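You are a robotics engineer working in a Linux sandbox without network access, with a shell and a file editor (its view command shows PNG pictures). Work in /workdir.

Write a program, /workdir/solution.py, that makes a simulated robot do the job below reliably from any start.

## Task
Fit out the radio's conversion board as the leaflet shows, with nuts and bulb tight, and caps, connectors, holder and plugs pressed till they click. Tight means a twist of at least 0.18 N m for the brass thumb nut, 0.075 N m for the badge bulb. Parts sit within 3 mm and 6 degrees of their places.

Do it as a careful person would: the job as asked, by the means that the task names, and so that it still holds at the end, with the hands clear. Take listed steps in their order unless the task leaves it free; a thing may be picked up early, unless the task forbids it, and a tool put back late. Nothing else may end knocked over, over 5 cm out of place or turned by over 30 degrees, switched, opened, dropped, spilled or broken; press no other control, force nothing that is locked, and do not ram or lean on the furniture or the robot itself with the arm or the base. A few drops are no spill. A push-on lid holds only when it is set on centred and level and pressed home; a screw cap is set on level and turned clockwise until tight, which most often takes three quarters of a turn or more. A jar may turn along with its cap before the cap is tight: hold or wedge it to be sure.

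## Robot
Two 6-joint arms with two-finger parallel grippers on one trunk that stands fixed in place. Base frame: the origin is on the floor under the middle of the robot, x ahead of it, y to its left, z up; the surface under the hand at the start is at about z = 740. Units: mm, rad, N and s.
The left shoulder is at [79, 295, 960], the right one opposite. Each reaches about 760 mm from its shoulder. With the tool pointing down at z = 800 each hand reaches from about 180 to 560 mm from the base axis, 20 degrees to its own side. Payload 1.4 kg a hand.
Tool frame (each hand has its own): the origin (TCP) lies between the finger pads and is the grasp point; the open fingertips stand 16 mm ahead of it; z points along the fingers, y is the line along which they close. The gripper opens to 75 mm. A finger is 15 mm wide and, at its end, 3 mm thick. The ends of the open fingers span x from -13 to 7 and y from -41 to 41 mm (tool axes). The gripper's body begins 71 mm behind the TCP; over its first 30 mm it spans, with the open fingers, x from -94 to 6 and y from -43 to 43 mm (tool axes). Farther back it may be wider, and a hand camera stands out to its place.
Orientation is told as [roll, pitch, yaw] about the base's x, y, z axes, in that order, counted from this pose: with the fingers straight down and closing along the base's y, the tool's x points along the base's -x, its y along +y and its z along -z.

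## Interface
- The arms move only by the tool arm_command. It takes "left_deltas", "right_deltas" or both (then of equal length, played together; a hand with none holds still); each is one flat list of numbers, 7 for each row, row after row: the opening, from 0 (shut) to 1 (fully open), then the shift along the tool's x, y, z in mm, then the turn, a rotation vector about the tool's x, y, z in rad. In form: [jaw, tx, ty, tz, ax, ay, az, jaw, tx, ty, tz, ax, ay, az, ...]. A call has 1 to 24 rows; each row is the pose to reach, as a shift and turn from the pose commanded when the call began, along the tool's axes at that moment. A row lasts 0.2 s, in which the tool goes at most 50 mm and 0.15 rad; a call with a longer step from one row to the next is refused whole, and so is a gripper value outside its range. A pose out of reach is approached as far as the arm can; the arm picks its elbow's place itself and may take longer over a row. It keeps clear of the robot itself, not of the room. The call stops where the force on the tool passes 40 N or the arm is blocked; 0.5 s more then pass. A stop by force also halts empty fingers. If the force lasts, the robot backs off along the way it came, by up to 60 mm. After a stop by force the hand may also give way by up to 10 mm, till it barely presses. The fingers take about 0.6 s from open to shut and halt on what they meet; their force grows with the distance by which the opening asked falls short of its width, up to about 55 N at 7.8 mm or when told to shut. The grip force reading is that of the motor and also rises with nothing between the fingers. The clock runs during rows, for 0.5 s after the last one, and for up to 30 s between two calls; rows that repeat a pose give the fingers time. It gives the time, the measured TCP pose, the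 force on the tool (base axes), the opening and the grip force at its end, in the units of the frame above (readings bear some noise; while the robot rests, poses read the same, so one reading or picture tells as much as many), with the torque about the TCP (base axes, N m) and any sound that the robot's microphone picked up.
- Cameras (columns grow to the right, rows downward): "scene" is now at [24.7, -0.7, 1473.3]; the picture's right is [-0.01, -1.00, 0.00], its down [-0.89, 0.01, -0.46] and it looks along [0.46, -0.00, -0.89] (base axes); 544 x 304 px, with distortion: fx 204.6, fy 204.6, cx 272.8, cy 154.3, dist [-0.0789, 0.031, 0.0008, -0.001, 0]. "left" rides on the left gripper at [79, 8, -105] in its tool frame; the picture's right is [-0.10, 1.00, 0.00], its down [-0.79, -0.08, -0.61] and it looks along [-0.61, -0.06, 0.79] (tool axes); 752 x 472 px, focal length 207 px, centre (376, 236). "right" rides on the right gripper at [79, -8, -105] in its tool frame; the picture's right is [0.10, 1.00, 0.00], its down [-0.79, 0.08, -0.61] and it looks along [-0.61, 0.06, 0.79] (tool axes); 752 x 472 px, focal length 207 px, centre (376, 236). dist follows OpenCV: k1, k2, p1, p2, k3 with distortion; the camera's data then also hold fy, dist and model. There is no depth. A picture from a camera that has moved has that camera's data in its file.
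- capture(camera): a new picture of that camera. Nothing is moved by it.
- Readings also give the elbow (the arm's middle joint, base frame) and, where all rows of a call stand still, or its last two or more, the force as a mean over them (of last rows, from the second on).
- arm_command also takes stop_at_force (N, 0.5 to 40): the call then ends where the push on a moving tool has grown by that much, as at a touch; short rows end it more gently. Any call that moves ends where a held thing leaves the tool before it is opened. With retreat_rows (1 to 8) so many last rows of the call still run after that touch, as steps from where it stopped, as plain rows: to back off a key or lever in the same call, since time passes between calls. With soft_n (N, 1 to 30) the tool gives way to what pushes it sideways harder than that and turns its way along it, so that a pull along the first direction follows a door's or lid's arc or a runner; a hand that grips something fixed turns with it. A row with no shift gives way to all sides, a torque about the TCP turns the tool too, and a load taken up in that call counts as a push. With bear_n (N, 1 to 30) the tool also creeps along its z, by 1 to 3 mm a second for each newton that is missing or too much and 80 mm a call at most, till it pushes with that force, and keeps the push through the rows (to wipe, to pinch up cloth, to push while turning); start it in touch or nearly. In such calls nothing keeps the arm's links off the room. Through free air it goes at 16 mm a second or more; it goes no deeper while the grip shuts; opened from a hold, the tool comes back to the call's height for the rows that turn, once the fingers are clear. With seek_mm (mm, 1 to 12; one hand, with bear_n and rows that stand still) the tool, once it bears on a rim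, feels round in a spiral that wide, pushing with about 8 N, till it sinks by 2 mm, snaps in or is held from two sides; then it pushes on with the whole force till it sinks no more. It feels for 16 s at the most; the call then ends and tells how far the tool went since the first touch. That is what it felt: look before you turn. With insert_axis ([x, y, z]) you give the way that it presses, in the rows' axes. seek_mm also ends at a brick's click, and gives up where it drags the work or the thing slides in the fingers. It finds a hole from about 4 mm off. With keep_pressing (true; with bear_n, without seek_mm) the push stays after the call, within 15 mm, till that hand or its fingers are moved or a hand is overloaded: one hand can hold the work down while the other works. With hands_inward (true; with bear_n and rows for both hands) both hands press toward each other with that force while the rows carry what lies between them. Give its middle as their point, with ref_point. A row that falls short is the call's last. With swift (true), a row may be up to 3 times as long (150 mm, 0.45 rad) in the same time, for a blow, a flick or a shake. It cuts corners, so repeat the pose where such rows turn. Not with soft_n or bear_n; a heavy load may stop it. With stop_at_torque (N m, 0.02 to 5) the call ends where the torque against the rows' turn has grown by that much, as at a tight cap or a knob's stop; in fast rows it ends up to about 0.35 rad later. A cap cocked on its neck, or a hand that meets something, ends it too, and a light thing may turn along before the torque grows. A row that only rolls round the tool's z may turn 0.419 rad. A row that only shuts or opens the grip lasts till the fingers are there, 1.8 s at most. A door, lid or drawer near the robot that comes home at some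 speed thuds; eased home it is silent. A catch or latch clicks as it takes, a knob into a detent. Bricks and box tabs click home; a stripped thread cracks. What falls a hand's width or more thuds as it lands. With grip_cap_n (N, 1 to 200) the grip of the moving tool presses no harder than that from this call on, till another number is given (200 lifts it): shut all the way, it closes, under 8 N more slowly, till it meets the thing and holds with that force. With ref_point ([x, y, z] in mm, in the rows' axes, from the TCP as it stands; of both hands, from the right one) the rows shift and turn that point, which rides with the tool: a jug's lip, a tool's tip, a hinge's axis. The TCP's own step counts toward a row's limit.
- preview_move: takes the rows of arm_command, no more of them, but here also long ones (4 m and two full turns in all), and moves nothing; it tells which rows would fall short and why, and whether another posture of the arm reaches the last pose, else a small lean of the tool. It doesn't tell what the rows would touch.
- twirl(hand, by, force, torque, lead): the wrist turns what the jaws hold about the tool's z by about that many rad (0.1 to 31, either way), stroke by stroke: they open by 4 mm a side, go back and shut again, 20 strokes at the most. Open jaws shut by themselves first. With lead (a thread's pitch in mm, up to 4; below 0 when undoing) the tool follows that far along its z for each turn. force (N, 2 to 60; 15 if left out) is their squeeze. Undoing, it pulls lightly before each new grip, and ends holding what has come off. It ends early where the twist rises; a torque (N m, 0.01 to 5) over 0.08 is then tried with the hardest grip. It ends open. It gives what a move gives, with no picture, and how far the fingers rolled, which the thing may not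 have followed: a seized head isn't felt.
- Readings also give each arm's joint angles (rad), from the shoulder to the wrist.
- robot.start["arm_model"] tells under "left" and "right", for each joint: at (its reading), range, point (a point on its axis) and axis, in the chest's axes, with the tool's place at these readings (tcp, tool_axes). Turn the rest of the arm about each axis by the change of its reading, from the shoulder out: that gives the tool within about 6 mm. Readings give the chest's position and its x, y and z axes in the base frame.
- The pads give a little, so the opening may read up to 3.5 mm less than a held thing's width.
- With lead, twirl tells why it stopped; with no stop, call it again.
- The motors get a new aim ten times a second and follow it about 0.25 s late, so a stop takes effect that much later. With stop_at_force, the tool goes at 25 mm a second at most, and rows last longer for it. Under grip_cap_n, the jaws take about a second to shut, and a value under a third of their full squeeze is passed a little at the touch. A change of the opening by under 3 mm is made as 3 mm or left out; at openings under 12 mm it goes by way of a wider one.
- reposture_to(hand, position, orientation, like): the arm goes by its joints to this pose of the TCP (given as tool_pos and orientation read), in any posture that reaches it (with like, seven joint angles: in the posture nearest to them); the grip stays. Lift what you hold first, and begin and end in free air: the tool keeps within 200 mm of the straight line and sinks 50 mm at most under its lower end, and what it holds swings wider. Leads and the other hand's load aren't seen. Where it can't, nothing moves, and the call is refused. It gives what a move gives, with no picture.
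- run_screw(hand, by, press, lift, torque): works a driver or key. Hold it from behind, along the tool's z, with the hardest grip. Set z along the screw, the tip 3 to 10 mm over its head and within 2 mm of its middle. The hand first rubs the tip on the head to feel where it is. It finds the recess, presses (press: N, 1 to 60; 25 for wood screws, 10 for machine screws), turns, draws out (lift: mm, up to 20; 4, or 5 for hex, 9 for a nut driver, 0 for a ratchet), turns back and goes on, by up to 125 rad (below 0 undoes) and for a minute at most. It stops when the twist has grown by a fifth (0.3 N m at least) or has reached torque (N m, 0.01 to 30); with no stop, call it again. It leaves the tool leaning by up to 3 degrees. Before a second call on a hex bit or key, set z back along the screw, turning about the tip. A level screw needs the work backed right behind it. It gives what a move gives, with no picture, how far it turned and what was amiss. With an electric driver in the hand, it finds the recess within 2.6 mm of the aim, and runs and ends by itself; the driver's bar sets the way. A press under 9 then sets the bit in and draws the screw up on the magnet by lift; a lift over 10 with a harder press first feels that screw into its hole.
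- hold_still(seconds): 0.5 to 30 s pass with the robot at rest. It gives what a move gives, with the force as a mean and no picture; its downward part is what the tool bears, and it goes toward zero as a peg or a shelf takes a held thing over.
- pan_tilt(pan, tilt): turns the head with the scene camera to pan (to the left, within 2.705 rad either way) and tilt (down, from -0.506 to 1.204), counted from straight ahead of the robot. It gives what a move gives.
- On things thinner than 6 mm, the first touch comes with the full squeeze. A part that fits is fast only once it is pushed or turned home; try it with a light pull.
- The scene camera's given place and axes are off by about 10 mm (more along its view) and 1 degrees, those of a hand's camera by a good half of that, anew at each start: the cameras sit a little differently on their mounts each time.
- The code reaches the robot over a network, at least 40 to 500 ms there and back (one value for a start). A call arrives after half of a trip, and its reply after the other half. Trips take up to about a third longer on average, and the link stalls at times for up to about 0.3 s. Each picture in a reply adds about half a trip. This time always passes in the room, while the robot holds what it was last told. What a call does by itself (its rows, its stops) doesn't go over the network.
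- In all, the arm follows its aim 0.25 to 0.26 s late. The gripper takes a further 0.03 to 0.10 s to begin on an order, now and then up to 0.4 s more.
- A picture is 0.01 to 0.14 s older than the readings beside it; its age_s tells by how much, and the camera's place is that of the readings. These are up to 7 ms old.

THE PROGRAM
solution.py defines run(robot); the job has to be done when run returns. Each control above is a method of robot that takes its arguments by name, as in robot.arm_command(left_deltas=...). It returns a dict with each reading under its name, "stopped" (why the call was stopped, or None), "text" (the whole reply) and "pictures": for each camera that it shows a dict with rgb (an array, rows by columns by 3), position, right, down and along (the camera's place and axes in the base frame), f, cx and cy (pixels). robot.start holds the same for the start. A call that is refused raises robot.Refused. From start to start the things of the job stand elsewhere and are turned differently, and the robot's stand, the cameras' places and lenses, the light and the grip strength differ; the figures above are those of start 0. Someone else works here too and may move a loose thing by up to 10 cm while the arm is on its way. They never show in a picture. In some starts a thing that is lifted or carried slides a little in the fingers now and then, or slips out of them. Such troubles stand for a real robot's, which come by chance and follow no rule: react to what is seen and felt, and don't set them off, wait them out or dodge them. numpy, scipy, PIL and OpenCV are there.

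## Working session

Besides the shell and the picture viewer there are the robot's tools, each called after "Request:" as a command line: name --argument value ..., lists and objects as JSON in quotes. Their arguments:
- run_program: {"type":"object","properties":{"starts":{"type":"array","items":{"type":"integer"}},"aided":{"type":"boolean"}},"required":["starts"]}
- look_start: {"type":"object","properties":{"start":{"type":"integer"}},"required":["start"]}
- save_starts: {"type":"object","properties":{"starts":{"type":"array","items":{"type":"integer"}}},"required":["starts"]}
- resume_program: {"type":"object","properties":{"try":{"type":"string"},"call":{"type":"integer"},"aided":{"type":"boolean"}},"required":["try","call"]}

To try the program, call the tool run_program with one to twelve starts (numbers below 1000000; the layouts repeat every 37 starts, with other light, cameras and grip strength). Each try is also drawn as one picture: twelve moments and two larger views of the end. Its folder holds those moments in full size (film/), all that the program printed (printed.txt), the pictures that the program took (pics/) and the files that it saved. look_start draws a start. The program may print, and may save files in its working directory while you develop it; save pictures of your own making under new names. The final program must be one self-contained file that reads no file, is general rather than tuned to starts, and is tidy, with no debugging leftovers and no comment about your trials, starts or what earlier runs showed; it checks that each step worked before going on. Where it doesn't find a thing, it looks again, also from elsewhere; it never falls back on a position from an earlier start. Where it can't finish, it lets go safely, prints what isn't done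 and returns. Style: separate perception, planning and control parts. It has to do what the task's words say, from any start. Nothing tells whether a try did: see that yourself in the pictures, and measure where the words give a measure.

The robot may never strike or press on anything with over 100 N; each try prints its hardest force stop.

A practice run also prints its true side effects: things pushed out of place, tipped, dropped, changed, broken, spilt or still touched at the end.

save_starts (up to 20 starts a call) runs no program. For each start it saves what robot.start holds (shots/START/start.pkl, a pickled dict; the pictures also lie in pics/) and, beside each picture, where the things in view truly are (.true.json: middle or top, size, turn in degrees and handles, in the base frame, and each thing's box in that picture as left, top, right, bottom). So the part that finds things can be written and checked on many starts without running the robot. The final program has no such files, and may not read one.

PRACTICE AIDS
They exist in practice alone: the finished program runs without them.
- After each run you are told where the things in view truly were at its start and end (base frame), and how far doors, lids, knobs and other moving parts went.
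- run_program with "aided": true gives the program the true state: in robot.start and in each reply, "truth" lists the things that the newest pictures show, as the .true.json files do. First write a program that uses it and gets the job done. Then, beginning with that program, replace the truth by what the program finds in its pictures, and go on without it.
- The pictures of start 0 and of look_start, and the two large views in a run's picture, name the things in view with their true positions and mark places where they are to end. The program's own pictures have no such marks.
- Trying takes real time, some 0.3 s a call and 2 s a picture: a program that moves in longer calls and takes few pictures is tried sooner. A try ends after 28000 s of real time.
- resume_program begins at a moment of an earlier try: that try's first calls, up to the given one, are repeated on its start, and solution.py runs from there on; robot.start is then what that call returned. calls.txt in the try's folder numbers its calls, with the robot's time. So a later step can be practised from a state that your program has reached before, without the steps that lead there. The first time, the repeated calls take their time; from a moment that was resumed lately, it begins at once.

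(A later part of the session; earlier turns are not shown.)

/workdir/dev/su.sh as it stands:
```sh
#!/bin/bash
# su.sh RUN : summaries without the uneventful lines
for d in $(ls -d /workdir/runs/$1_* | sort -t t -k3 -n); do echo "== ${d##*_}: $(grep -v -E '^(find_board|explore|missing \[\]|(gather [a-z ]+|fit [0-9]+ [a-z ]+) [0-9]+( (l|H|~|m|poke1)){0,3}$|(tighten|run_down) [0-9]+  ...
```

Request:
run_program --starts '[148,151,152,156,158,161,162,163,164,165,166,167]'

```text
start 148: the program ran to its end; ended at 1934 s after 1027 calls; force stops 0; side effects: none; picture: runs/039_start148/film.png
truly, at the start (base frame, mm): conversion board middle [476.0, 76.0, 778.0], turned -93.0 degrees; red amplifier module middle [549.0, -168.0, 751.0], turned 16.0 degrees; white spacer middle [516.0, -88.0, 747.0], turned 147.0 degrees; white spacer middle [610.0, 142.0, 747.0], turned 158.0 degrees; white spacer middle [439.0, -207.0, 747.0], turned -79.0 degrees; black power supply middle [542.0, 311.0, 756.0], turned 31.0 degrees; wooden clamp bar middle [300.0, 186.0, 746.0], turned -160.0 degrees; black post cap middle [442.0, -302.0, 746.0], turned -131.0 degrees; black post cap middle [299.0, -71.0, 746.0], turned 76.0 degrees; black post cap middle [486.0, -254.0, 746.0], turned -111.0 degrees; black post cap middle [341.0, -93.0, 746.0], turned -155.0 degrees; green terminal block middle [288.0, -139.0, 746.0], turned 174.0 degrees; green terminal block middle [610.0, -39.0, 746.0], turned -128.0 degrees; brass thumb nut middle [308.0, 108.0, 747.0], turned 12.0 degrees; brass thumb nut middle [414.0, 280.0, 747.0], turned -105.0 degrees; green lever connector middle [386.0, 399.0, 747.0], turned 0.0 degrees
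truly, at the end (base frame, mm): conversion board middle [479.0, 76.0, 778.0], turned -94.0 degrees; red amplifier module middle [438.0, 140.0, 780.0], turned -94.0 degrees; white spacer middle [467.0, 90.0, 762.0], turned 23.0 degrees; white spacer middle [404.0, 93.0, 762.0], turned 174.0 degrees; black power supply middle [534.0, 135.0, 771.0], turned -94.0 degrees; wooden clamp bar middle [534.0, 130.0, 793.0], turned -93.0 degrees; black post cap middle [404.0, 94.0, 778.0], turned -65.0 degrees; black post cap middle [468.0, 89.0, 778.0], turned -49.0 degrees; black post cap middle [410.0, 191.0, 778.0], turned -51.0 degrees; black post cap middle [474.0, 187.0, 778.0], turned -56.0 degrees; green terminal block middle [410.0, 124.0, 782.0], turned 86.0 degrees; green terminal block middle [413.0, 160.0, 782.0], turned -94.0 degrees; brass thumb nut middle [568.0, 128.0, 806.0], turned -22.0 degrees; brass thumb nut middle [501.0, 132.0, 806.0], turned 12.0 degrees; green lever connector middle [424.0, 35.0, 762.0], turned -93.0 degrees; green lever connector middle [420.0, -21.0, 762.0], turned 86.0 degrees

start 151: the program ran to its end; ended at 4010 s after 2312 calls; force stops 0; side effects: cb board on the floor; cb amp on the floor; cb spacer0 on the floor; cb cap0 on the floor; cb cap1 on the floor; cb spacer3 on the floor; picture: runs/039_start151/film.png
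truly, at the start (base frame, mm): conversion board middle [518.0, 48.0, 778.0], turned 92.0 degrees; red amplifier module middle [583.0, -270.0, 751.0], turned -9.0 degrees; white spacer middle [384.0, -166.0, 747.0], turned -32.0 degrees; white spacer middle [463.0, -233.0, 747.0], turned 148.0 degrees; white spacer middle [406.0, -256.0, 747.0], turned -85.0 degrees; black power supply middle [628.0, 289.0, 756.0], turned -77.0 degrees; wooden clamp bar middle [383.0, 228.0, 746.0], turned 83.0 degrees; black post cap middle [497.0, -405.0, 746.0], turned -150.0 degrees; black post cap middle [529.0, -125.0, 746.0], turned -36.0 degrees; black post cap middle [397.0, -316.0, 746.0], turned -102.0 degrees; green terminal block middle [380.0, -214.0, 746.0], turned 154.0 degrees; green terminal block middle [358.0, -286.0, 746.0], turned -57.0 degrees; brass thumb nut middle [487.0, 247.0, 747.0], turned -102.0 degrees; brass thumb nut middle [383.0, 114.0, 747.0], turned 71.0 degrees; green lever connector middle [372.0, 305.0, 747.0], turned -141.0 degrees; green lever connector middle [355.0, 174.0, 747.0], turned 48.0 degrees
truly, at the end (base frame, mm): conversion board middle [144.0, -410.0, 20.0], turned -122.0 degrees; green lever connector middle [371.0, 415.0, 747.0], turned 98.0 degrees; green lever connector middle [397.0, 272.0, 747.0], turned -42.0 degrees; badge lamp holder middle [368.0, -154.0, 753.0], turned -30.0 degrees; badge bulb middle [469.0, -330.0, 751.0], turned -177.0 degrees; brown test lead middle [375.0, -558.0, 743.0]; brown test plug middle [358.0, -644.0, 746.0], turned 0.0 degrees; green test lead middle [444.0, -558.0, 743.0]; brown test plug middle [392.0, -644.0, 746.0], turned 0.0 degrees; green test plug middle [427.0, -644.0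, 746.0], turned 0.0 degrees; green test plug middle [461.0, -644.0, 746.0], turned 0.0 degrees; white test lead middle [513.0, -558.0, 743.0]; white test plug middle [496.0, -644.0, 746.0], turned 0.0 degrees; white test plug middle [530.0, -644.0, 746.0], turned 0.0 degrees; orange test lead middle [582.0, -558.0, 743.0]; orange test plug middle [565.0, -644.0, 746.0], turned 0.0 degrees
FAILED 15 no plug is to be found
FAILED 16 the board is not where it was
FAILED 17 the board is not where it was
FAILED 18 the board is not where it was

start 152: the program ran to its end; ended at 2248 s after 1120 calls; force stops 0; side effects: none; picture: runs/039_start152/film.png
truly, at the start (base frame, mm): conversion board middle [562.0, 125.0, 778.0], turned -92.0 degrees; red amplifier module middle [716.0, -184.0, 751.0], turned 92.0 degrees; white spacer middle [583.0, -147.0, 747.0], turned 97.0 degrees; white spacer middle [429.0, 172.0, 747.0], turned -111.0 degrees; white spacer middle [480.0, -222.0, 747.0], turned -7.0 degrees; white spacer middle [485.0, -59.0, 747.0], turned 171.0 degrees; black power supply middle [678.0, 337.0, 756.0], turned -108.0 degrees; wooden clamp bar middle [453.0, 396.0, 746.0], turned -133.0 degrees; black post cap middle [417.0, -36.0, 746.0], turned -80.0 degrees; black post cap middle [445.0, -220.0, 746.0], turned 41.0 degrees; black post cap middle [436.0, -167.0, 746.0], turned 68.0 degrees; black post cap middle [407.0, -95.0, 746.0], turned -7.0 degrees; green terminal block middle [524.0, -261.0, 746.0], turned -23.0 degrees; green terminal block middle [378.0, 105.0, 746.0], turned 102.0 degrees; brass thumb nut middle [706.0, 182.0, 747.0], turned -130.0 degrees; brass thumb nut middle [409.0, 220.0, 747.0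], turned -114.0 degrees
truly, at the end (base frame, mm): conversion board middle [562.0, 126.0, 778.0], turned -92.0 degrees; red amplifier module middle [519.0, 189.0, 780.0], turned -91.0 degrees; white spacer middle [551.0, 140.0, 762.0], turned -47.0 degrees; black power supply middle [616.0, 186.0, 771.0], turned -93.0 degrees; wooden clamp bar middle [616.0, 182.0, 793.0], turned -91.0 degrees; black post cap middle [553.0, 237.0, 778.0], turned 102.0 degrees; black post cap middle [550.0, 139.0, 778.0], turned 105.0 degrees; green terminal block middle [492.0, 172.0, 782.0], turned 88.0 degrees; green terminal block middle [493.0, 208.0, 782.0], turned -92.0 degrees; brass thumb nut middle [581.0, 183.0, 806.0], turned -109.0 degrees; brass thumb nut middle [649.0, 182.0, 806.0], turned -71.0 degrees; green lever connector middle [507.0, 27.0, 762.0], turned -92.0 degrees; green lever connector middle [509.0, 83.0, 762.0], turned 89.0 degrees; badge lamp holder middle [610.0, 39.0, 779.0], turned 108.0 degrees; badge bulb middle [610.0, 38.0, 810.0], turned 141.0 degrees; supply plug middle [520.0, 231.0, 793.0], turned -163.0 degrees

start 156: the program ran to its end; ended at 2066 s after 1147 calls; force stops 0; side effects: none; picture: runs/039_start156/film.png
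truly, at the start (base frame, mm): conversion board middle [544.0, 40.0, 778.0], turned -94.0 degrees; red amplifier module middle [599.0, -186.0, 751.0], turned -83.0 degrees; white spacer middle [468.0, -241.0, 747.0], turned 61.0 degrees; white spacer middle [624.0, -309.0, 747.0], turned -32.0 degrees; white spacer middle [414.0, -243.0, 747.0], turned 46.0 degrees; white spacer middle [511.0, -128.0, 747.0], turned 131.0 degrees; black power supply middle [704.0, 335.0, 756.0], turned -97.0 degrees; wooden clamp bar middle [372.0, 88.0, 746.0], turned 178.0 degrees; black post cap middle [362.0, -225.0, 746.0], turned 81.0 degrees; black post cap middle [342.0, -127.0, 746.0], turned -21.0 degrees; black post cap middle [438.0, -194.0, 746.0], turned -9.0 degrees; black post cap middle [323.0, -182.0, 746.0], turned -164.0 degrees; green terminal block middle [371.0, -184.0, 746.0], turned -65.0 degrees; green terminal block middle [685.0, -242.0, 746.0], turned 105.0 degrees; brass thumb nut middle [625.0, 212.0, 747.0], turned -143.0 degrees; brass thumb nut middle [448.0, 328.0, 747.0], turned -156.0 degrees
truly, at the end (base frame, mm): conversion board middle [544.0, 41.0, 778.0], turned -94.0 degrees; red amplifier module middle [504.0, 106.0, 780.0], turned -94.0 degrees; white spacer middle [470.0, 59.0, 762.0], turned 106.0 degrees; black power supply middle [601.0, 100.0, 771.0], turned -95.0 degrees; wooden clamp bar middle [601.0, 94.0, 793.0], turned -94.0 degrees; black post cap middle [469.0, 59.0, 778.0], turned -136.0 degrees; green terminal block middle [479.0, 125.0, 782.0], turned -94.0 degrees; green terminal block middle [476.0, 89.0, 782.0], turned 87.0 degrees; brass thumb nut middle [566.0, 97.0, 806.0], turned -143.0 degrees; brass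 thumb nut middle [634.0, 93.0, 806.0], turned 141.0 degrees; green lever connector middle [485.0, -55.0, 762.0], turned -94.0 degrees; green lever connector middle [489.0, 0.0, 762.0], turned -93.0 degrees; badge lamp holder middle [589.0, -48.0, 779.0], turned 109.0 degrees; badge bulb middle [590.0, -47.0, 810.0], turned 1.0 degrees; brown test lead middle [375.0, -558.0, 743.0]; brown test plug middle [358.0, -644.0, 746.0], turned 0.0 degrees

start 158: the program ran to its end; ended at 2298 s after 1148 calls; force stops 0; side effects: none; picture: runs/039_start158/film.png
truly, at the start (base frame, mm): conversion board middle [525.0, 30.0, 778.0], turned -90.0 degrees; red amplifier module middle [659.0, -346.0, 751.0], turned -38.0 degrees; white spacer middle [473.0, -180.0, 747.0], turned -102.0 degrees; white spacer middle [546.0, -324.0, 747.0], turned 105.0 degrees; white spacer middle [582.0, -159.0, 747.0], turned -164.0 degrees; white spacer middle [493.0, -324.0, 747.0], turned -180.0 degrees; black power supply middle [587.0, 293.0, 756.0], turned 24.0 degrees; wooden clamp bar middle [359.0, 163.0, 746.0], turned -178.0 degrees; black post cap middle [509.0, -280.0, 746.0], turned -29.0 degrees; black post cap middle [405.0, 71.0, 746.0], turned -61.0 degrees; black post cap middle [487.0, -377.0, 746.0], turned -110.0 degrees; black post cap middle [663.0, -145.0, 746.0], turned 127.0 degrees; green terminal block middle [365.0, 39.0, 746.0], turned -10.0 degrees; green terminal block middle [399.0, -236.0, 746.0], turned -147.0 degrees; brass thumb nut middle [658.0, -84.0, 747.0], turned 108.0 degrees; brass thumb nut middle [324.0, 48.0, 747.0], turned 72.0 degrees
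truly, at the end (base frame, mm): conversion board middle [526.0, 30.0, 778.0], turned -90.0 degrees; red amplifier module middle [483.0, 93.0, 780.0], turned -91.0 degrees; white spacer middle [451.0, 142.0, 762.0], turned 147.0 degrees; white spacer middle [450.0, 44.0, 762.0], turned -149.0 degrees; black power supply middle [578.0, 93.0, 771.0], turned -90.0 degrees; wooden clamp bar middle [579.0, 87.0, 793.0], turned -91.0 degrees; black post cap middle [451.0, 142.0, 778.0], turned 35.0 degrees; black post cap middle [515.0, 141.0, 778.0], turned 92.0 degrees; black post cap middle [450.0, 44.0, 778.0], turned -95.0 degrees; green terminal block middle [456.0, 111.0, 782.0], turned -91.0 degrees; green terminal block middle [456.0, 75.0, 782.0], turned -90.0 degrees; brass thumb nut middle [612.0, 87.0, 806.0], turned -177.0 degrees; brass thumb nut middle [544.0, 88.0, 806.0], turned 2.0 degrees; green lever connector middle [474.0, -13.0, 762.0], turned -91.0 degrees; green lever connector middle [473.0, -69.0, 762.0], turned -90.0 degrees; badge lamp holder middle [575.0, -56.0, 779.0], turned 101.0 degrees

start 161: the program ran to its end; ended at 1724 s after 995 calls; force stops 0; side effects: none; picture: runs/039_start161/film.png
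truly, at the start (base frame, mm): conversion board middle [498.0, -21.0, 778.0], turned -91.0 degrees; red amplifier module middle [618.0, -337.0, 751.0], turned 38.0 degrees; white spacer middle [412.0, -323.0, 747.0], turned 127.0 degrees; white spacer middle [485.0, -188.0, 747.0], turned 56.0 degrees; white spacer middle [393.0, -357.0, 747.0], turned 22.0 degrees; white spacer middle [352.0, -254.0, 747.0], turned -163.0 degrees; black power supply middle [547.0, 252.0, 756.0], turned 45.0 degrees; wooden clamp bar middle [372.0, 311.0, 746.0], turned 150.0 degrees; black post cap middle [407.0, -180.0, 746.0], turned -62.0 degrees; black post cap middle [535.0, -214.0, 746.0], turned 177.0 degrees; black post cap middle [319.0, -235.0, 746.0], turned -138.0 degrees; black post cap middle [347.0, -193.0, 746.0], turned 143.0 degrees; green terminal block middle [394.0, -244.0, 746.0], turned -81.0 degrees; green terminal block middle [456.0, -296.0, 746.0], turned -154.0 degrees; brass thumb nut middle [438.0, 255.0, 747.0], turned 76.0 degrees; brass thumb nut middle [278.0, 108.0, 747.0], turned -29.0 degrees
truly, at the end (base frame, mm): conversion board middle [498.0, -21.0, 778.0], turned -91.0 degrees; red amplifier module middle [454.0, 42.0, 780.0], turned -91.0 degrees; white spacer middle [424.0, 92.0, 762.0], turned -162.0 degrees; white spacer middle [422.0, -7.0, 762.0], turned 82.0 degrees; black power supply middle [550.0, 42.0, 771.0], turned -91.0 degrees; wooden clamp bar middle [551.0, 37.0, 793.0], turned 89.0 degrees; black post cap middle [488.0, 90.0, 778.0], turned 75.0 degrees; black post cap middle [486.0, -7.0, 778.0], turned 50.0 degrees; black post cap middle [422.0, -6.0, 778.0], turned -53.0 degrees; black post cap middle [424.0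, 92.0, 778.0], turned -123.0 degrees; green terminal block middle [428.0, 60.0, 782.0], turned -90.0 degrees; green terminal block middle [427.0, 24.0, 782.0], turned 89.0 degrees; brass thumb nut middle [517.0, 37.0, 806.0], turned 42.0 degrees; brass thumb nut middle [585.0, 36.0, 806.0], turned 75.0 degrees; green lever connector middle [444.0, -120.0, 762.0], turned -91.0 degrees; green lever connector middle [445.0, -64.0, 762.0], turned 89.0 degrees

start 162: the program ran to its end; ended at 2038 s after 1132 calls; force stops 0; side effects: none; picture: runs/039_start162/film.png
truly, at the start (base frame, mm): conversion board middle [578.0, 92.0, 778.0], turned -89.0 degrees; red amplifier module middle [592.0, -213.0, 751.0], turned 68.0 degrees; white spacer middle [438.0, 42.0, 747.0], turned 38.0 degrees; white spacer middle [558.0, -69.0, 747.0], turned -13.0 degrees; white spacer middle [390.0, 91.0, 747.0], turned 79.0 degrees; white spacer middle [355.0, -79.0, 747.0], turned 83.0 degrees; black power supply middle [628.0, 320.0, 756.0], turned -87.0 degrees; wooden clamp bar middle [483.0, 289.0, 746.0], turned -26.0 degrees; black post cap middle [429.0, -289.0, 746.0], turned -75.0 degrees; black post cap middle [369.0, -231.0, 746.0], turned -14.0 degrees; black post cap middle [466.0, -113.0, 746.0], turned -152.0 degrees; black post cap middle [525.0, -88.0, 746.0], turned -4.0 degrees; green terminal block middle [422.0, -130.0, 746.0], turned -165.0 degrees; green terminal block middle [424.0, 132.0, 746.0], turned -53.0 degrees; brass thumb nut middle [398.0, 227.0, 747.0], turned -1.0 degrees; brass thumb nut middle [423.0, 451.0, 747.0], turned 78.0 degrees
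truly, at the end (base frame, mm): conversion board middle [577.0, 94.0, 778.0], turned -90.0 degrees; red amplifier module middle [532.0, 156.0, 780.0], turned -89.0 degrees; black power supply middle [629.0, 157.0, 771.0], turned -90.0 degrees; wooden clamp bar middle [628.0, 153.0, 793.0], turned -90.0 degrees; brass thumb nut middle [662.0, 152.0, 806.0], turned -51.0 degrees; brass thumb nut middle [594.0, 152.0, 806.0], turned -55.0 degrees; green lever connector middle [526.0, -7.0, 762.0], turned 90.0 degrees; green lever connector middle [525.0, 49.0, 762.0], turned -89.0 degrees; badge lamp holder middle [628.0, 8.0, 779.0], turned 81.0 degrees; badge bulb middle [628.0, 8.0, 810.0], turned 80.0 degrees; brown test lead middle [375.0, -508.0, 743.0]; brown test plug middle [358.0, -594.0, 746.0], turned 0.0 degrees; brown test plug middle [392.0, -594.0, 746.0], turned 0.0 degrees; green test lead middle [444.0, -508.0, 743.0]; green test plug middle [427.0, -594.0, 746.0], turned 0.0 degrees; green test plug middle [461.0, -594.0, 746.0], turned 0.0 degrees

start 163: the program ran to its end; ended at 2278 s after 1352 calls; force stops 0; side effects: none; picture: runs/039_start163/film.png
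truly, at the start (base frame, mm): conversion board middle [569.0, -34.0, 778.0], turned -87.0 degrees; red amplifier module middle [633.0, -288.0, 751.0], turned 167.0 degrees; white spacer middle [414.0, -167.0, 747.0], turned 11.0 degrees; white spacer middle [665.0, -375.0, 747.0], turned -22.0 degrees; white spacer middle [420.0, -286.0, 747.0], turned 165.0 degrees; black power supply middle [651.0, 215.0, 756.0], turned -97.0 degrees; wooden clamp bar middle [400.0, 0.0, 746.0], turned -104.0 degrees; black post cap middle [509.0, -217.0, 746.0], turned 49.0 degrees; black post cap middle [559.0, -415.0, 746.0], turned -58.0 degrees; green terminal block middle [394.0, -344.0, 746.0], turned -138.0 degrees; green terminal block middle [517.0, -427.0, 746.0], turned 130.0 degrees; brass thumb nut middle [399.0, 168.0, 747.0], turned 90.0 degrees; brass thumb nut middle [427.0, 104.0, 747.0], turned -41.0 degrees; green lever connector middle [515.0, 263.0, 747.0], turned 76.0 degrees; green lever connector middle [467.0, 378.0, 747.0], turned -53.0 degrees; badge lamp holder middle [465.0, -304.0, 753.0], turned -108.0 degrees
truly, at the end (base frame, mm): conversion board middle [570.0, -35.0, 778.0], turned -88.0 degrees; red amplifier module middle [523.0, 25.0, 780.0], turned -88.0 degrees; white spacer middle [490.0, 73.0, 762.0], turned -164.0 degrees; black power supply middle [620.0, 29.0, 771.0], turned -89.0 degrees; wooden clamp bar middle [620.0, 25.0, 793.0], turned -88.0 degrees; black post cap middle [557.0, -23.0, 778.0], turned 151.0 degrees; black post cap middle [493.0, -25.0, 778.0], turned -59.0 degrees; black post cap middle [490.0, 73.0, 778.0], turned 5.0 degrees; green terminal block middle [495.0, 42.0, 782.0], turned 91.0 degrees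; green terminal block middle [497.0, 6.0, 782.0], turned -88.0 degrees; brass thumb nut middle [586.0, 23.0, 806.0], turned 38.0 degrees; brass thumb nut middle [654.0, 26.0, 806.0], turned -40.0 degrees; green lever connector middle [519.0, -81.0, 762.0], turned 93.0 degrees; green lever connector middle [521.0, -137.0, 762.0], turned -88.0 degrees; badge lamp holder middle [623.0, -119.0, 779.0], turned 153.0 degrees; badge bulb middle [623.0, -119.0, 810.0], turned 163.0 degrees

start 164: the program ran to its end; ended at 2150 s after 1218 calls; force stops 0; side effects: none; picture: runs/039_start164/film.png
truly, at the start (base frame, mm): conversion board middle [525.0, -70.0, 778.0], turned -90.0 degrees; red amplifier module middle [486.0, -484.0, 751.0], turned -27.0 degrees; white spacer middle [380.0, -242.0, 747.0], turned -42.0 degrees; white spacer middle [526.0, -341.0, 747.0], turned -81.0 degrees; black power supply middle [660.0, 270.0, 756.0], turned 112.0 degrees; wooden clamp bar middle [338.0, 90.0, 746.0], turned 165.0 degrees; black post cap middle [349.0, -275.0, 746.0], turned -30.0 degrees; black post cap middle [481.0, -399.0, 746.0], turned -162.0 degrees; black post cap middle [579.0, -403.0, 746.0], turned -152.0 degrees; green terminal block middle [495.0, -263.0, 746.0], turned -44.0 degrees; green terminal block middle [423.0, -224.0, 746.0], turned -77.0 degrees; brass thumb nut middle [373.0, 333.0, 747.0], turned 61.0 degrees; brass thumb nut middle [346.0, -23.0, 747.0], turned -142.0 degrees; green lever connector middle [363.0, 178.0, 747.0], turned 144.0 degrees; green lever connector middle [428.0, 146.0, 747.0], turned -159.0 degrees; badge lamp holder middle [450.0, -340.0, 753.0], turned -126.0 degrees
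truly, at the end (base frame, mm): conversion board middle [525.0, -74.0, 778.0], turned -92.0 degrees; red amplifier module middle [483.0, -10.0, 780.0], turned -92.0 degrees; white spacer middle [453.0, 39.0, 762.0], turned -155.0 degrees; white spacer middle [513.0, -60.0, 762.0], turned -17.0 degrees; black power supply middle [583.0, -12.0, 776.0], turned -82.0 degrees; wooden clamp bar middle [574.0, 1.0, 798.0], turned 120.0 degrees; black post cap middle [517.0, 37.0, 778.0], turned -122.0 degrees; black post cap middle [453.0, 39.0, 778.0], turned 77.0 degrees; green terminal block middle [455.0, -27.0, 782.0], turned -91.0 degrees; green terminal block middle [456.0, 9.0, 782.0], turned -90.0 degrees; brass thumb nut middle [373.0, 333.0, 747.0], turned 61.0 degrees; brass thumb nut middle [389.0, -49.0, 747.0], turned -145.0 degrees; green lever connector middle [470.0, -172.0, 762.0], turned 87.0 degrees; green lever connector middle [472.0, -116.0, 762.0], turned -92.0 degrees; badge lamp holder middle [572.0, -162.0, 779.0], turned 68.0 degrees; badge bulb middle [572.0, -162.0, 810.0], turned 70.0 degrees
FAILED 12 the clamp bar is not in its place

start 165: the program ran to its end; ended at 1909 s after 1268 calls; force stops 0; side effects: none; picture: runs/039_start165/film.png
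truly, at the start (base frame, mm): conversion board middle [593.0, 141.0, 778.0], turned -91.0 degrees; red amplifier module middle [619.0, -119.0, 751.0], turned -84.0 degrees; white spacer middle [577.0, -33.0, 747.0], turned 9.0 degrees; white spacer middle [449.0, 182.0, 747.0], turned 145.0 degrees; white spacer middle [450.0, -15.0, 747.0], turned -88.0 degrees; white spacer middle [420.0, -59.0, 747.0], turned 116.0 degrees; black power supply middle [688.0, 350.0, 756.0], turned -153.0 degrees; wooden clamp bar middle [564.0, 342.0, 746.0], turned 56.0 degrees; black post cap middle [529.0, -266.0, 746.0], turned 7.0 degrees; black post cap middle [719.0, -173.0, 746.0], turned 2.0 degrees; black post cap middle [382.0, -37.0, 746.0], turned 149.0 degrees; black post cap middle [488.0, -138.0, 746.0], turned -90.0 degrees; green terminal block middle [446.0, -203.0, 746.0], turned 33.0 degrees; green terminal block middle [412.0, -98.0, 746.0], turned -96.0 degrees; brass thumb nut middle [507.0, 420.0, 747.0], turned 157.0 degrees; brass thumb nut middle [421.0, 459.0, 747.0], turned -161.0 degrees
truly, at the end (base frame, mm): conversion board middle [594.0, 141.0, 778.0], turned -92.0 degrees; red amplifier module middle [551.0, 204.0, 780.0], turned -92.0 degrees; white spacer middle [582.0, 155.0, 762.0], turned 8.0 degrees; white spacer middle [518.0, 156.0, 762.0], turned 148.0 degrees; black power supply middle [647.0, 203.0, 771.0], turned -92.0 degrees; wooden clamp bar middle [647.0, 199.0, 793.0], turned 89.0 degrees; black post cap middle [518.0, 156.0, 778.0], turned -137.0 degrees; black post cap middle [582.0, 155.0, 778.0], turned -144.0 degrees; green terminal block middle [523.0, 187.0, 782.0], turned -90.0 degrees; green terminal block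 middle [524.0, 223.0, 782.0], turned 89.0 degrees; brass thumb nut middle [681.0, 197.0, 806.0], turned 141.0 degrees; brass thumb nut middle [613.0, 199.0, 806.0], turned 87.0 degrees; green lever connector middle [541.0, 99.0, 762.0], turned 89.0 degrees; green lever connector middle [539.0, 43.0, 762.0], turned 89.0 degrees; badge lamp holder middle [642.0, 54.0, 779.0], turned 51.0 degrees; badge bulb middle [642.0, 54.0, 810.0], turned 80.0 degrees

start 166: the program ran to its end; ended at 1840 s after 1122 calls; force stops 0; side effects: none; picture: runs/039_start166/film.png
truly, at the start (base frame, mm): conversion board middle [490.0, -130.0, 778.0], turned -93.0 degrees; red amplifier module middle [528.0, -392.0, 751.0], turned -68.0 degrees; white spacer middle [285.0, -392.0, 747.0], turned 144.0 degrees; white spacer middle [320.0, -291.0, 747.0], turned -96.0 degrees; white spacer middle [458.0, -303.0, 747.0], turned 27.0 degrees; white spacer middle [617.0, -126.0, 747.0], turned -133.0 degrees; black power supply middle [413.0, 237.0, 756.0], turned 102.0 degrees; wooden clamp bar middle [514.0, 85.0, 746.0], turned 131.0 degrees; black post cap middle [339.0, -54.0, 746.0], turned 31.0 degrees; black post cap middle [575.0, -524.0, 746.0], turned 167.0 degrees; black post cap middle [286.0, -302.0, 746.0], turned -40.0 degrees; green terminal block middle [352.0, 60.0, 746.0], turned 19.0 degrees; green terminal block middle [320.0, -7.0, 746.0], turned -60.0 degrees; brass thumb nut middle [364.0, 107.0, 747.0], turned -103.0 degrees; brass thumb nut middle [425.0, 50.0, 747.0], turned -27.0 degrees; green lever connector middle [355.0, -97.0, 747.0], turned -85.0 degrees
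truly, at the end (base frame, mm): conversion board middle [490.0, -129.0, 778.0], turned -93.0 degrees; red amplifier module middle [450.0, -66.0, 780.0], turned -93.0 degrees; white spacer middle [415.0, -112.0, 762.0], turned -146.0 degrees; white spacer middle [479.0, -116.0, 762.0], turned 68.0 degrees; black power supply middle [545.0, -70.0, 771.0], turned -93.0 degrees; wooden clamp bar middle [545.0, -74.0, 793.0], turned 87.0 degrees; black post cap middle [485.0, -18.0, 778.0], turned 129.0 degrees; black post cap middle [421.0, -14.0, 778.0], turned -172.0 degrees; black post cap middle [415.0, -112.0, 778.0], turned -94.0 degrees; black post cap middle [479.0, -116.0, 778.0], turned -39.0 degrees; green terminal block middle [422.0, -82.0, 782.0], turned 87.0 degrees; green terminal block middle [424.0, -46.0, 782.0], turned 88.0 degrees; brass thumb nut middle [512.0, -73.0, 806.0], turned 158.0 degrees; brass thumb nut middle [580.0, -77.0, 806.0], turned -62.0 degrees; green lever connector middle [436.0, -170.0, 762.0], turned -93.0 degrees; green lever connector middle [433.0, -226.0, 762.0], turned -93.0 degrees

start 167: the program ran to its end; ended at 1940 s after 1112 calls; force stops 0; side effects: none; picture: runs/039_start167/film.png
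truly, at the start (base frame, mm): conversion board middle [525.0, 80.0, 778.0], turned -90.0 degrees; red amplifier module middle [428.0, -338.0, 751.0], turned 127.0 degrees; white spacer middle [532.0, -207.0, 747.0], turned -110.0 degrees; white spacer middle [515.0, -164.0, 747.0], turned 37.0 degrees; white spacer middle [464.0, -153.0, 747.0], turned 163.0 degrees; white spacer middle [528.0, -124.0, 747.0], turned -107.0 degrees; black power supply middle [633.0, 309.0, 756.0], turned -89.0 degrees; wooden clamp bar middle [382.0, 235.0, 746.0], turned -162.0 degrees; black post cap middle [470.0, -79.0, 746.0], turned 96.0 degrees; black post cap middle [608.0, -247.0, 746.0], turned -76.0 degrees; green terminal block middle [657.0, -3.0, 746.0], turned -86.0 degrees; green terminal block middle [492.0, -233.0, 746.0], turned 74.0 degrees; brass thumb nut middle [384.0, 436.0, 747.0], turned -112.0 degrees; brass thumb nut middle [428.0, 340.0, 747.0], turned 116.0 degrees; green lever connector middle [382.0, 123.0, 747.0], turned 2.0 degrees; green lever connector middle [485.0, 266.0, 747.0], turned 37.0 degrees
truly, at the end (base frame, mm): conversion board middle [511.0, 65.0, 778.0], turned -82.0 degrees; red amplifier module middle [457.0, 120.0, 780.0], turned -82.0 degrees; black power supply middle [553.0, 133.0, 771.0], turned -82.0 degrees; wooden clamp bar middle [554.0, 129.0, 793.0], turned -82.0 degrees; green terminal block middle [428.0, 134.0, 782.0], turned -82.0 degrees; green terminal block middle [433.0, 98.0, 782.0], turned -82.0 degrees; brass thumb nut middle [520.0, 125.0, 806.0], turned 115.0 degrees; brass thumb nut middle [587.0, 135.0, 806.0], turned 79.0 degrees; green lever connector middle [466.0, 13.0, 762.0], turned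 -82.0 degrees; green lever connector middle [474.0, -42.0, 762.0], turned 99.0 degrees; badge lamp holder middle [573.0, -13.0, 779.0], turned -75.0 degrees; badge bulb middle [573.0, -13.0, 810.0], turned -14.0 degrees; supply plug middle [451.0, 161.0, 793.0], turned 168.0 degrees; brown test lead middle [375.0, -508.0, 743.0]; brown test plug middle [358.0, -594.0, 746.0], turned 0.0 degrees; brown test plug middle [392.0, -594.0, 746.0], turned 0.0 degrees
```

```bash
cd /workdir && dev/su.sh 039 330
```

```text
== start148: missing ['thumb nut'];complete 30 s;11 power supply 451 ^;clear_cord 11 power supply 475 s;19 bulb 899 r [916: : the held thing left the to] [928: is not in its place] [943: is not held right] s;cpu 118 calls 1027 left [];
== start151: gather cap 65 H [75: the fingers do not get down round the cap] H [89: the fingers do not get down round the cap] H l;5 cap 260 ~ m m m [291: cannot be set in as it is held] l l;8 cap 436 l l m m m m;11 power supply 635 [638: is not where it was] s H l ^;clear_cord 11 power supply 698;15 plug 985 H [989: is not where it was] s H l r r r r r r r r r r r r r [1090: no plug is to be found] r r r [1152: no plug is to be found] r r [1211: no plug is to be found] r r r r [1268: no plug is to be found] r r [1326: no plug is to be found] r [1380: no plug is to be found] r [1436: no plug is to be found];FAILED 15;16 lever connector 1451 [1462: the board is not where it was] l [1495: the board is not where it was] l [1529: the board is not where it was] l [1562: the board is not where it was] l [1595: the board is not where it was] l [1630: the board is not where it was] l [1663: the board is not where it was] l [1697: the board is not wh;FAILED 16;17 lever connector 1722 [1733: the board is not where it was] l [1768: the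 board is not where it was] l [1803: the board is not where it was] l [1839: the board is not where it was] l [1873: the board is not where it was] l [1907: the board is not where it was] l [1940: the board is not where it was] l [1977: the board is not wh;FAILED 17;18 lamp holder 2000 l ~ [2027: the board is not where it was] l ~ [2064: the board is not where it was] l [2104: the board is not where it was] l [2135: is not where it was] s ~ [2170: the board is not where it was] l s [2216: the board is not where it was] ~ l [2255: the board is not where it was] l [2290: the board is not wher;FAILED 18;cpu 469 calls 2312 left [15, 16, 17, 18, 19];
== start152: 7 cap 271 r l;11 power supply 496 H l ~ ^;clear_cord 11 power supply 540 s;15 plug 841 H l s l;cpu 130 calls 1120 left [];
== start156: 1 spacer 67 [70: is not where it was];clear_cord 11 power supply 504;13 thumb nut 534 [543: : the held thing left the to];15 plug 844 l [866: is not where it was] s [879: is not where it was] r r s [900: is not where it was] r r s l;17 lever connector 983 s;cpu 140 calls 1147 left [];
== start158: missing ['lever connector'];complete 31 s s;11 power supply 460 ^;clear_cord 11 power supply 486 s;18 lamp holder 898 l ~ ~ m m m ~ m m m [1021: does not go in] l;19 bulb 1059 r m;cpu 125 calls 1148 left [];
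== start161: 11 power supply 455 ^;clear_cord 11 power supply 481 s;19 bulb 878 r l ~ m m m m;cpu 104 calls 995 left [];
== start162: complete 31 r r r;gather clamp bar 39 H [42: is not where it was];3 spacer 108 [110: is not where it was] ~;11 power supply 477 H l ^;clear_cord 11 power supply 518;15 plug 858 l r s l l;cpu 128 calls 1132 left [];
== start163: missing ['thumb nut', 'spacer'];complete 30 r r r r r r r r s;gather cap 86 D [105: has rolled away] D H [126: is not where it was];8 cap 356 s H [367: is not where it was] s H [385: is not where it was] s H [401: is not where it was] s H l l;11 power supply 584 H ~ l s ^;clear_cord 11 power supply 636;15 plug 1044 l l l l l;cpu 201 calls 1352 left [];
== start164: gather thumb nut 31 H [33: is not where it was];11 power supply 451 [454: is not where it was] r s CORD H l H l ^ [536: is not in its place];clear_cord 11 power supply 541 r r r s;12 clamp bar 566 [596: is not in its place] [631: is not in its place] m m m m m [693: is not in its place] [728: is not in its place] [758: is not in its place] [788: is not in its place] m [822: is not in its place] [849: is not in its place];FAILED 12;15 plug 851 [853: is not where it was] r r r r r r r r [911: no plug is to be found] r s H [923: is not where it was] r s H ~ l ~ m;cpu 175 calls 1218 left [12, 13, 14];
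== start165: 8 cap 346 l [369: is not where it was] s;11 power supply 504 l ^;clear_cord 11 power supply 547;15 plug 893 l ~ l l;19 bulb 1086 [1089: is not where it was] s ~ l m m m m ~ m m [1174: does not go in] ~ l m;cpu 125 calls 1268 left [];
== start166: missing ['amplifier', 'thumb nut', 'plug'];complete 29 r r r r r r r r r r r r r r r r s;5 cap 221 [223: is not where it was] l;11 power supply 571 ^;clear_cord 11 power supply 599 s;12 clamp bar 617 CORD H l;cpu 167 calls 1122 left [];
== start167: gather cap 78 H l H l H l;11 power supply 536 H l ^;clear_cord 11 power supply 580;cpu 130 calls 1112 left [];
```

View /workdir/runs/039_start151/film.png

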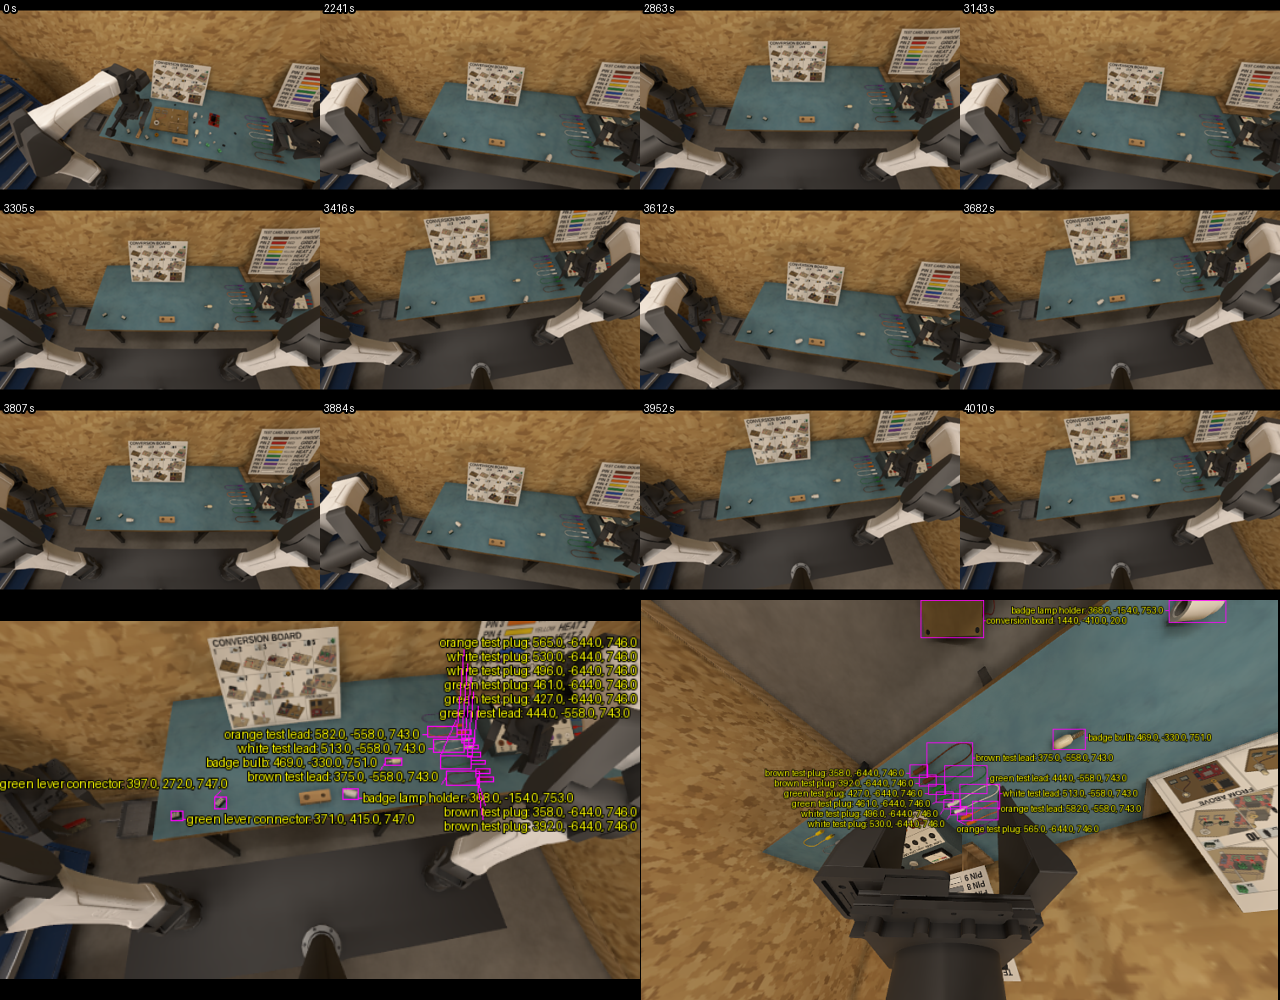

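```bash
cd /workdir && ls runs | tail -5 && ls runs/039*151* | head -30 && cat dev/lg.sh dev/su.sh && wc -l src/*.py
```

```text
039_start163
039_start164
039_start165
039_start166
039_start167
calls.txt
ck112.pkl
ck136.pkl
ck1451.pkl
ck171.pkl
ck1722.pkl
ck2000.pkl
ck208.pkl
ck231.pkl
ck2312.pkl
ck260.pkl
ck31.pkl
ck343.pkl
ck392.pkl
ck4.pkl
ck436.pkl
ck46.pkl
ck524.pkl
ck590.pkl
ck635.pkl
ck65.pkl
ck698.pkl
ck700.pkl
ck726.pkl
ck751.pkl
ck817.pkl
ck841.pkl
ck937.pkl
ck971.pkl
ck985.pkl
#!/bin/bash
# lg.sh RUN from to : compact log between two call numbers
awk -v a=$2 -v b=$3 '/^[0-9]+ /{n=$1} n>=a&&n<=b' $(ls -d /workdir/runs/$1* | awk "{print length,\$0}" | sort -n | head -1 | cut -d" " -f2)/log.txt | grep -v "^[0-9]* capture" | sed -E 's/array\(//; s/ +/ /g; s/<fit\b//; s/<set_in//; s/, +/ /g; s/ M \[[^]]*\]/ /;s/\[ /[/g' | cut -c1-${4:-150}
#!/bin/bash
# su.sh RUN : summaries without the uneventful lines
for d in $(ls -d /workdir/runs/$1_* | sort -t t -k3 -n); do echo "== ${d##*_}: $(grep -v -E '^(find_board|explore|missing \[\]|(gather [a-z ]+|fit [0-9]+ [a-z ]+) [0-9]+( (l|H|~|m|poke1)){0,3}$|(tighten|run_down) [0-9]+ [a-z ]+ [0-9]+ [0-9.]+$)' $d/sum.txt | sed -E 's/^fit //; s/move stopped: stopped in row [0-9]+ \([a-z]+ hand\)//g; s/the (power supply|terminal block|lever connector|cap|spacer|amplifier|plug|bulb|lamp holder|thumb nut|clamp bar) //g' | cut -c1-${2:-230} | tr '\n' ';')"; done
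   135 src/a_geometry.py
   351 src/b_models.py
   211 src/c_belief.py
   378 src/d_vision.py
   335 src/e_scene.py
   516 src/f_planning.py
   139 src/g_control.py
   387 src/h_skills.py
   261 src/i_job.py
  2713 total
```

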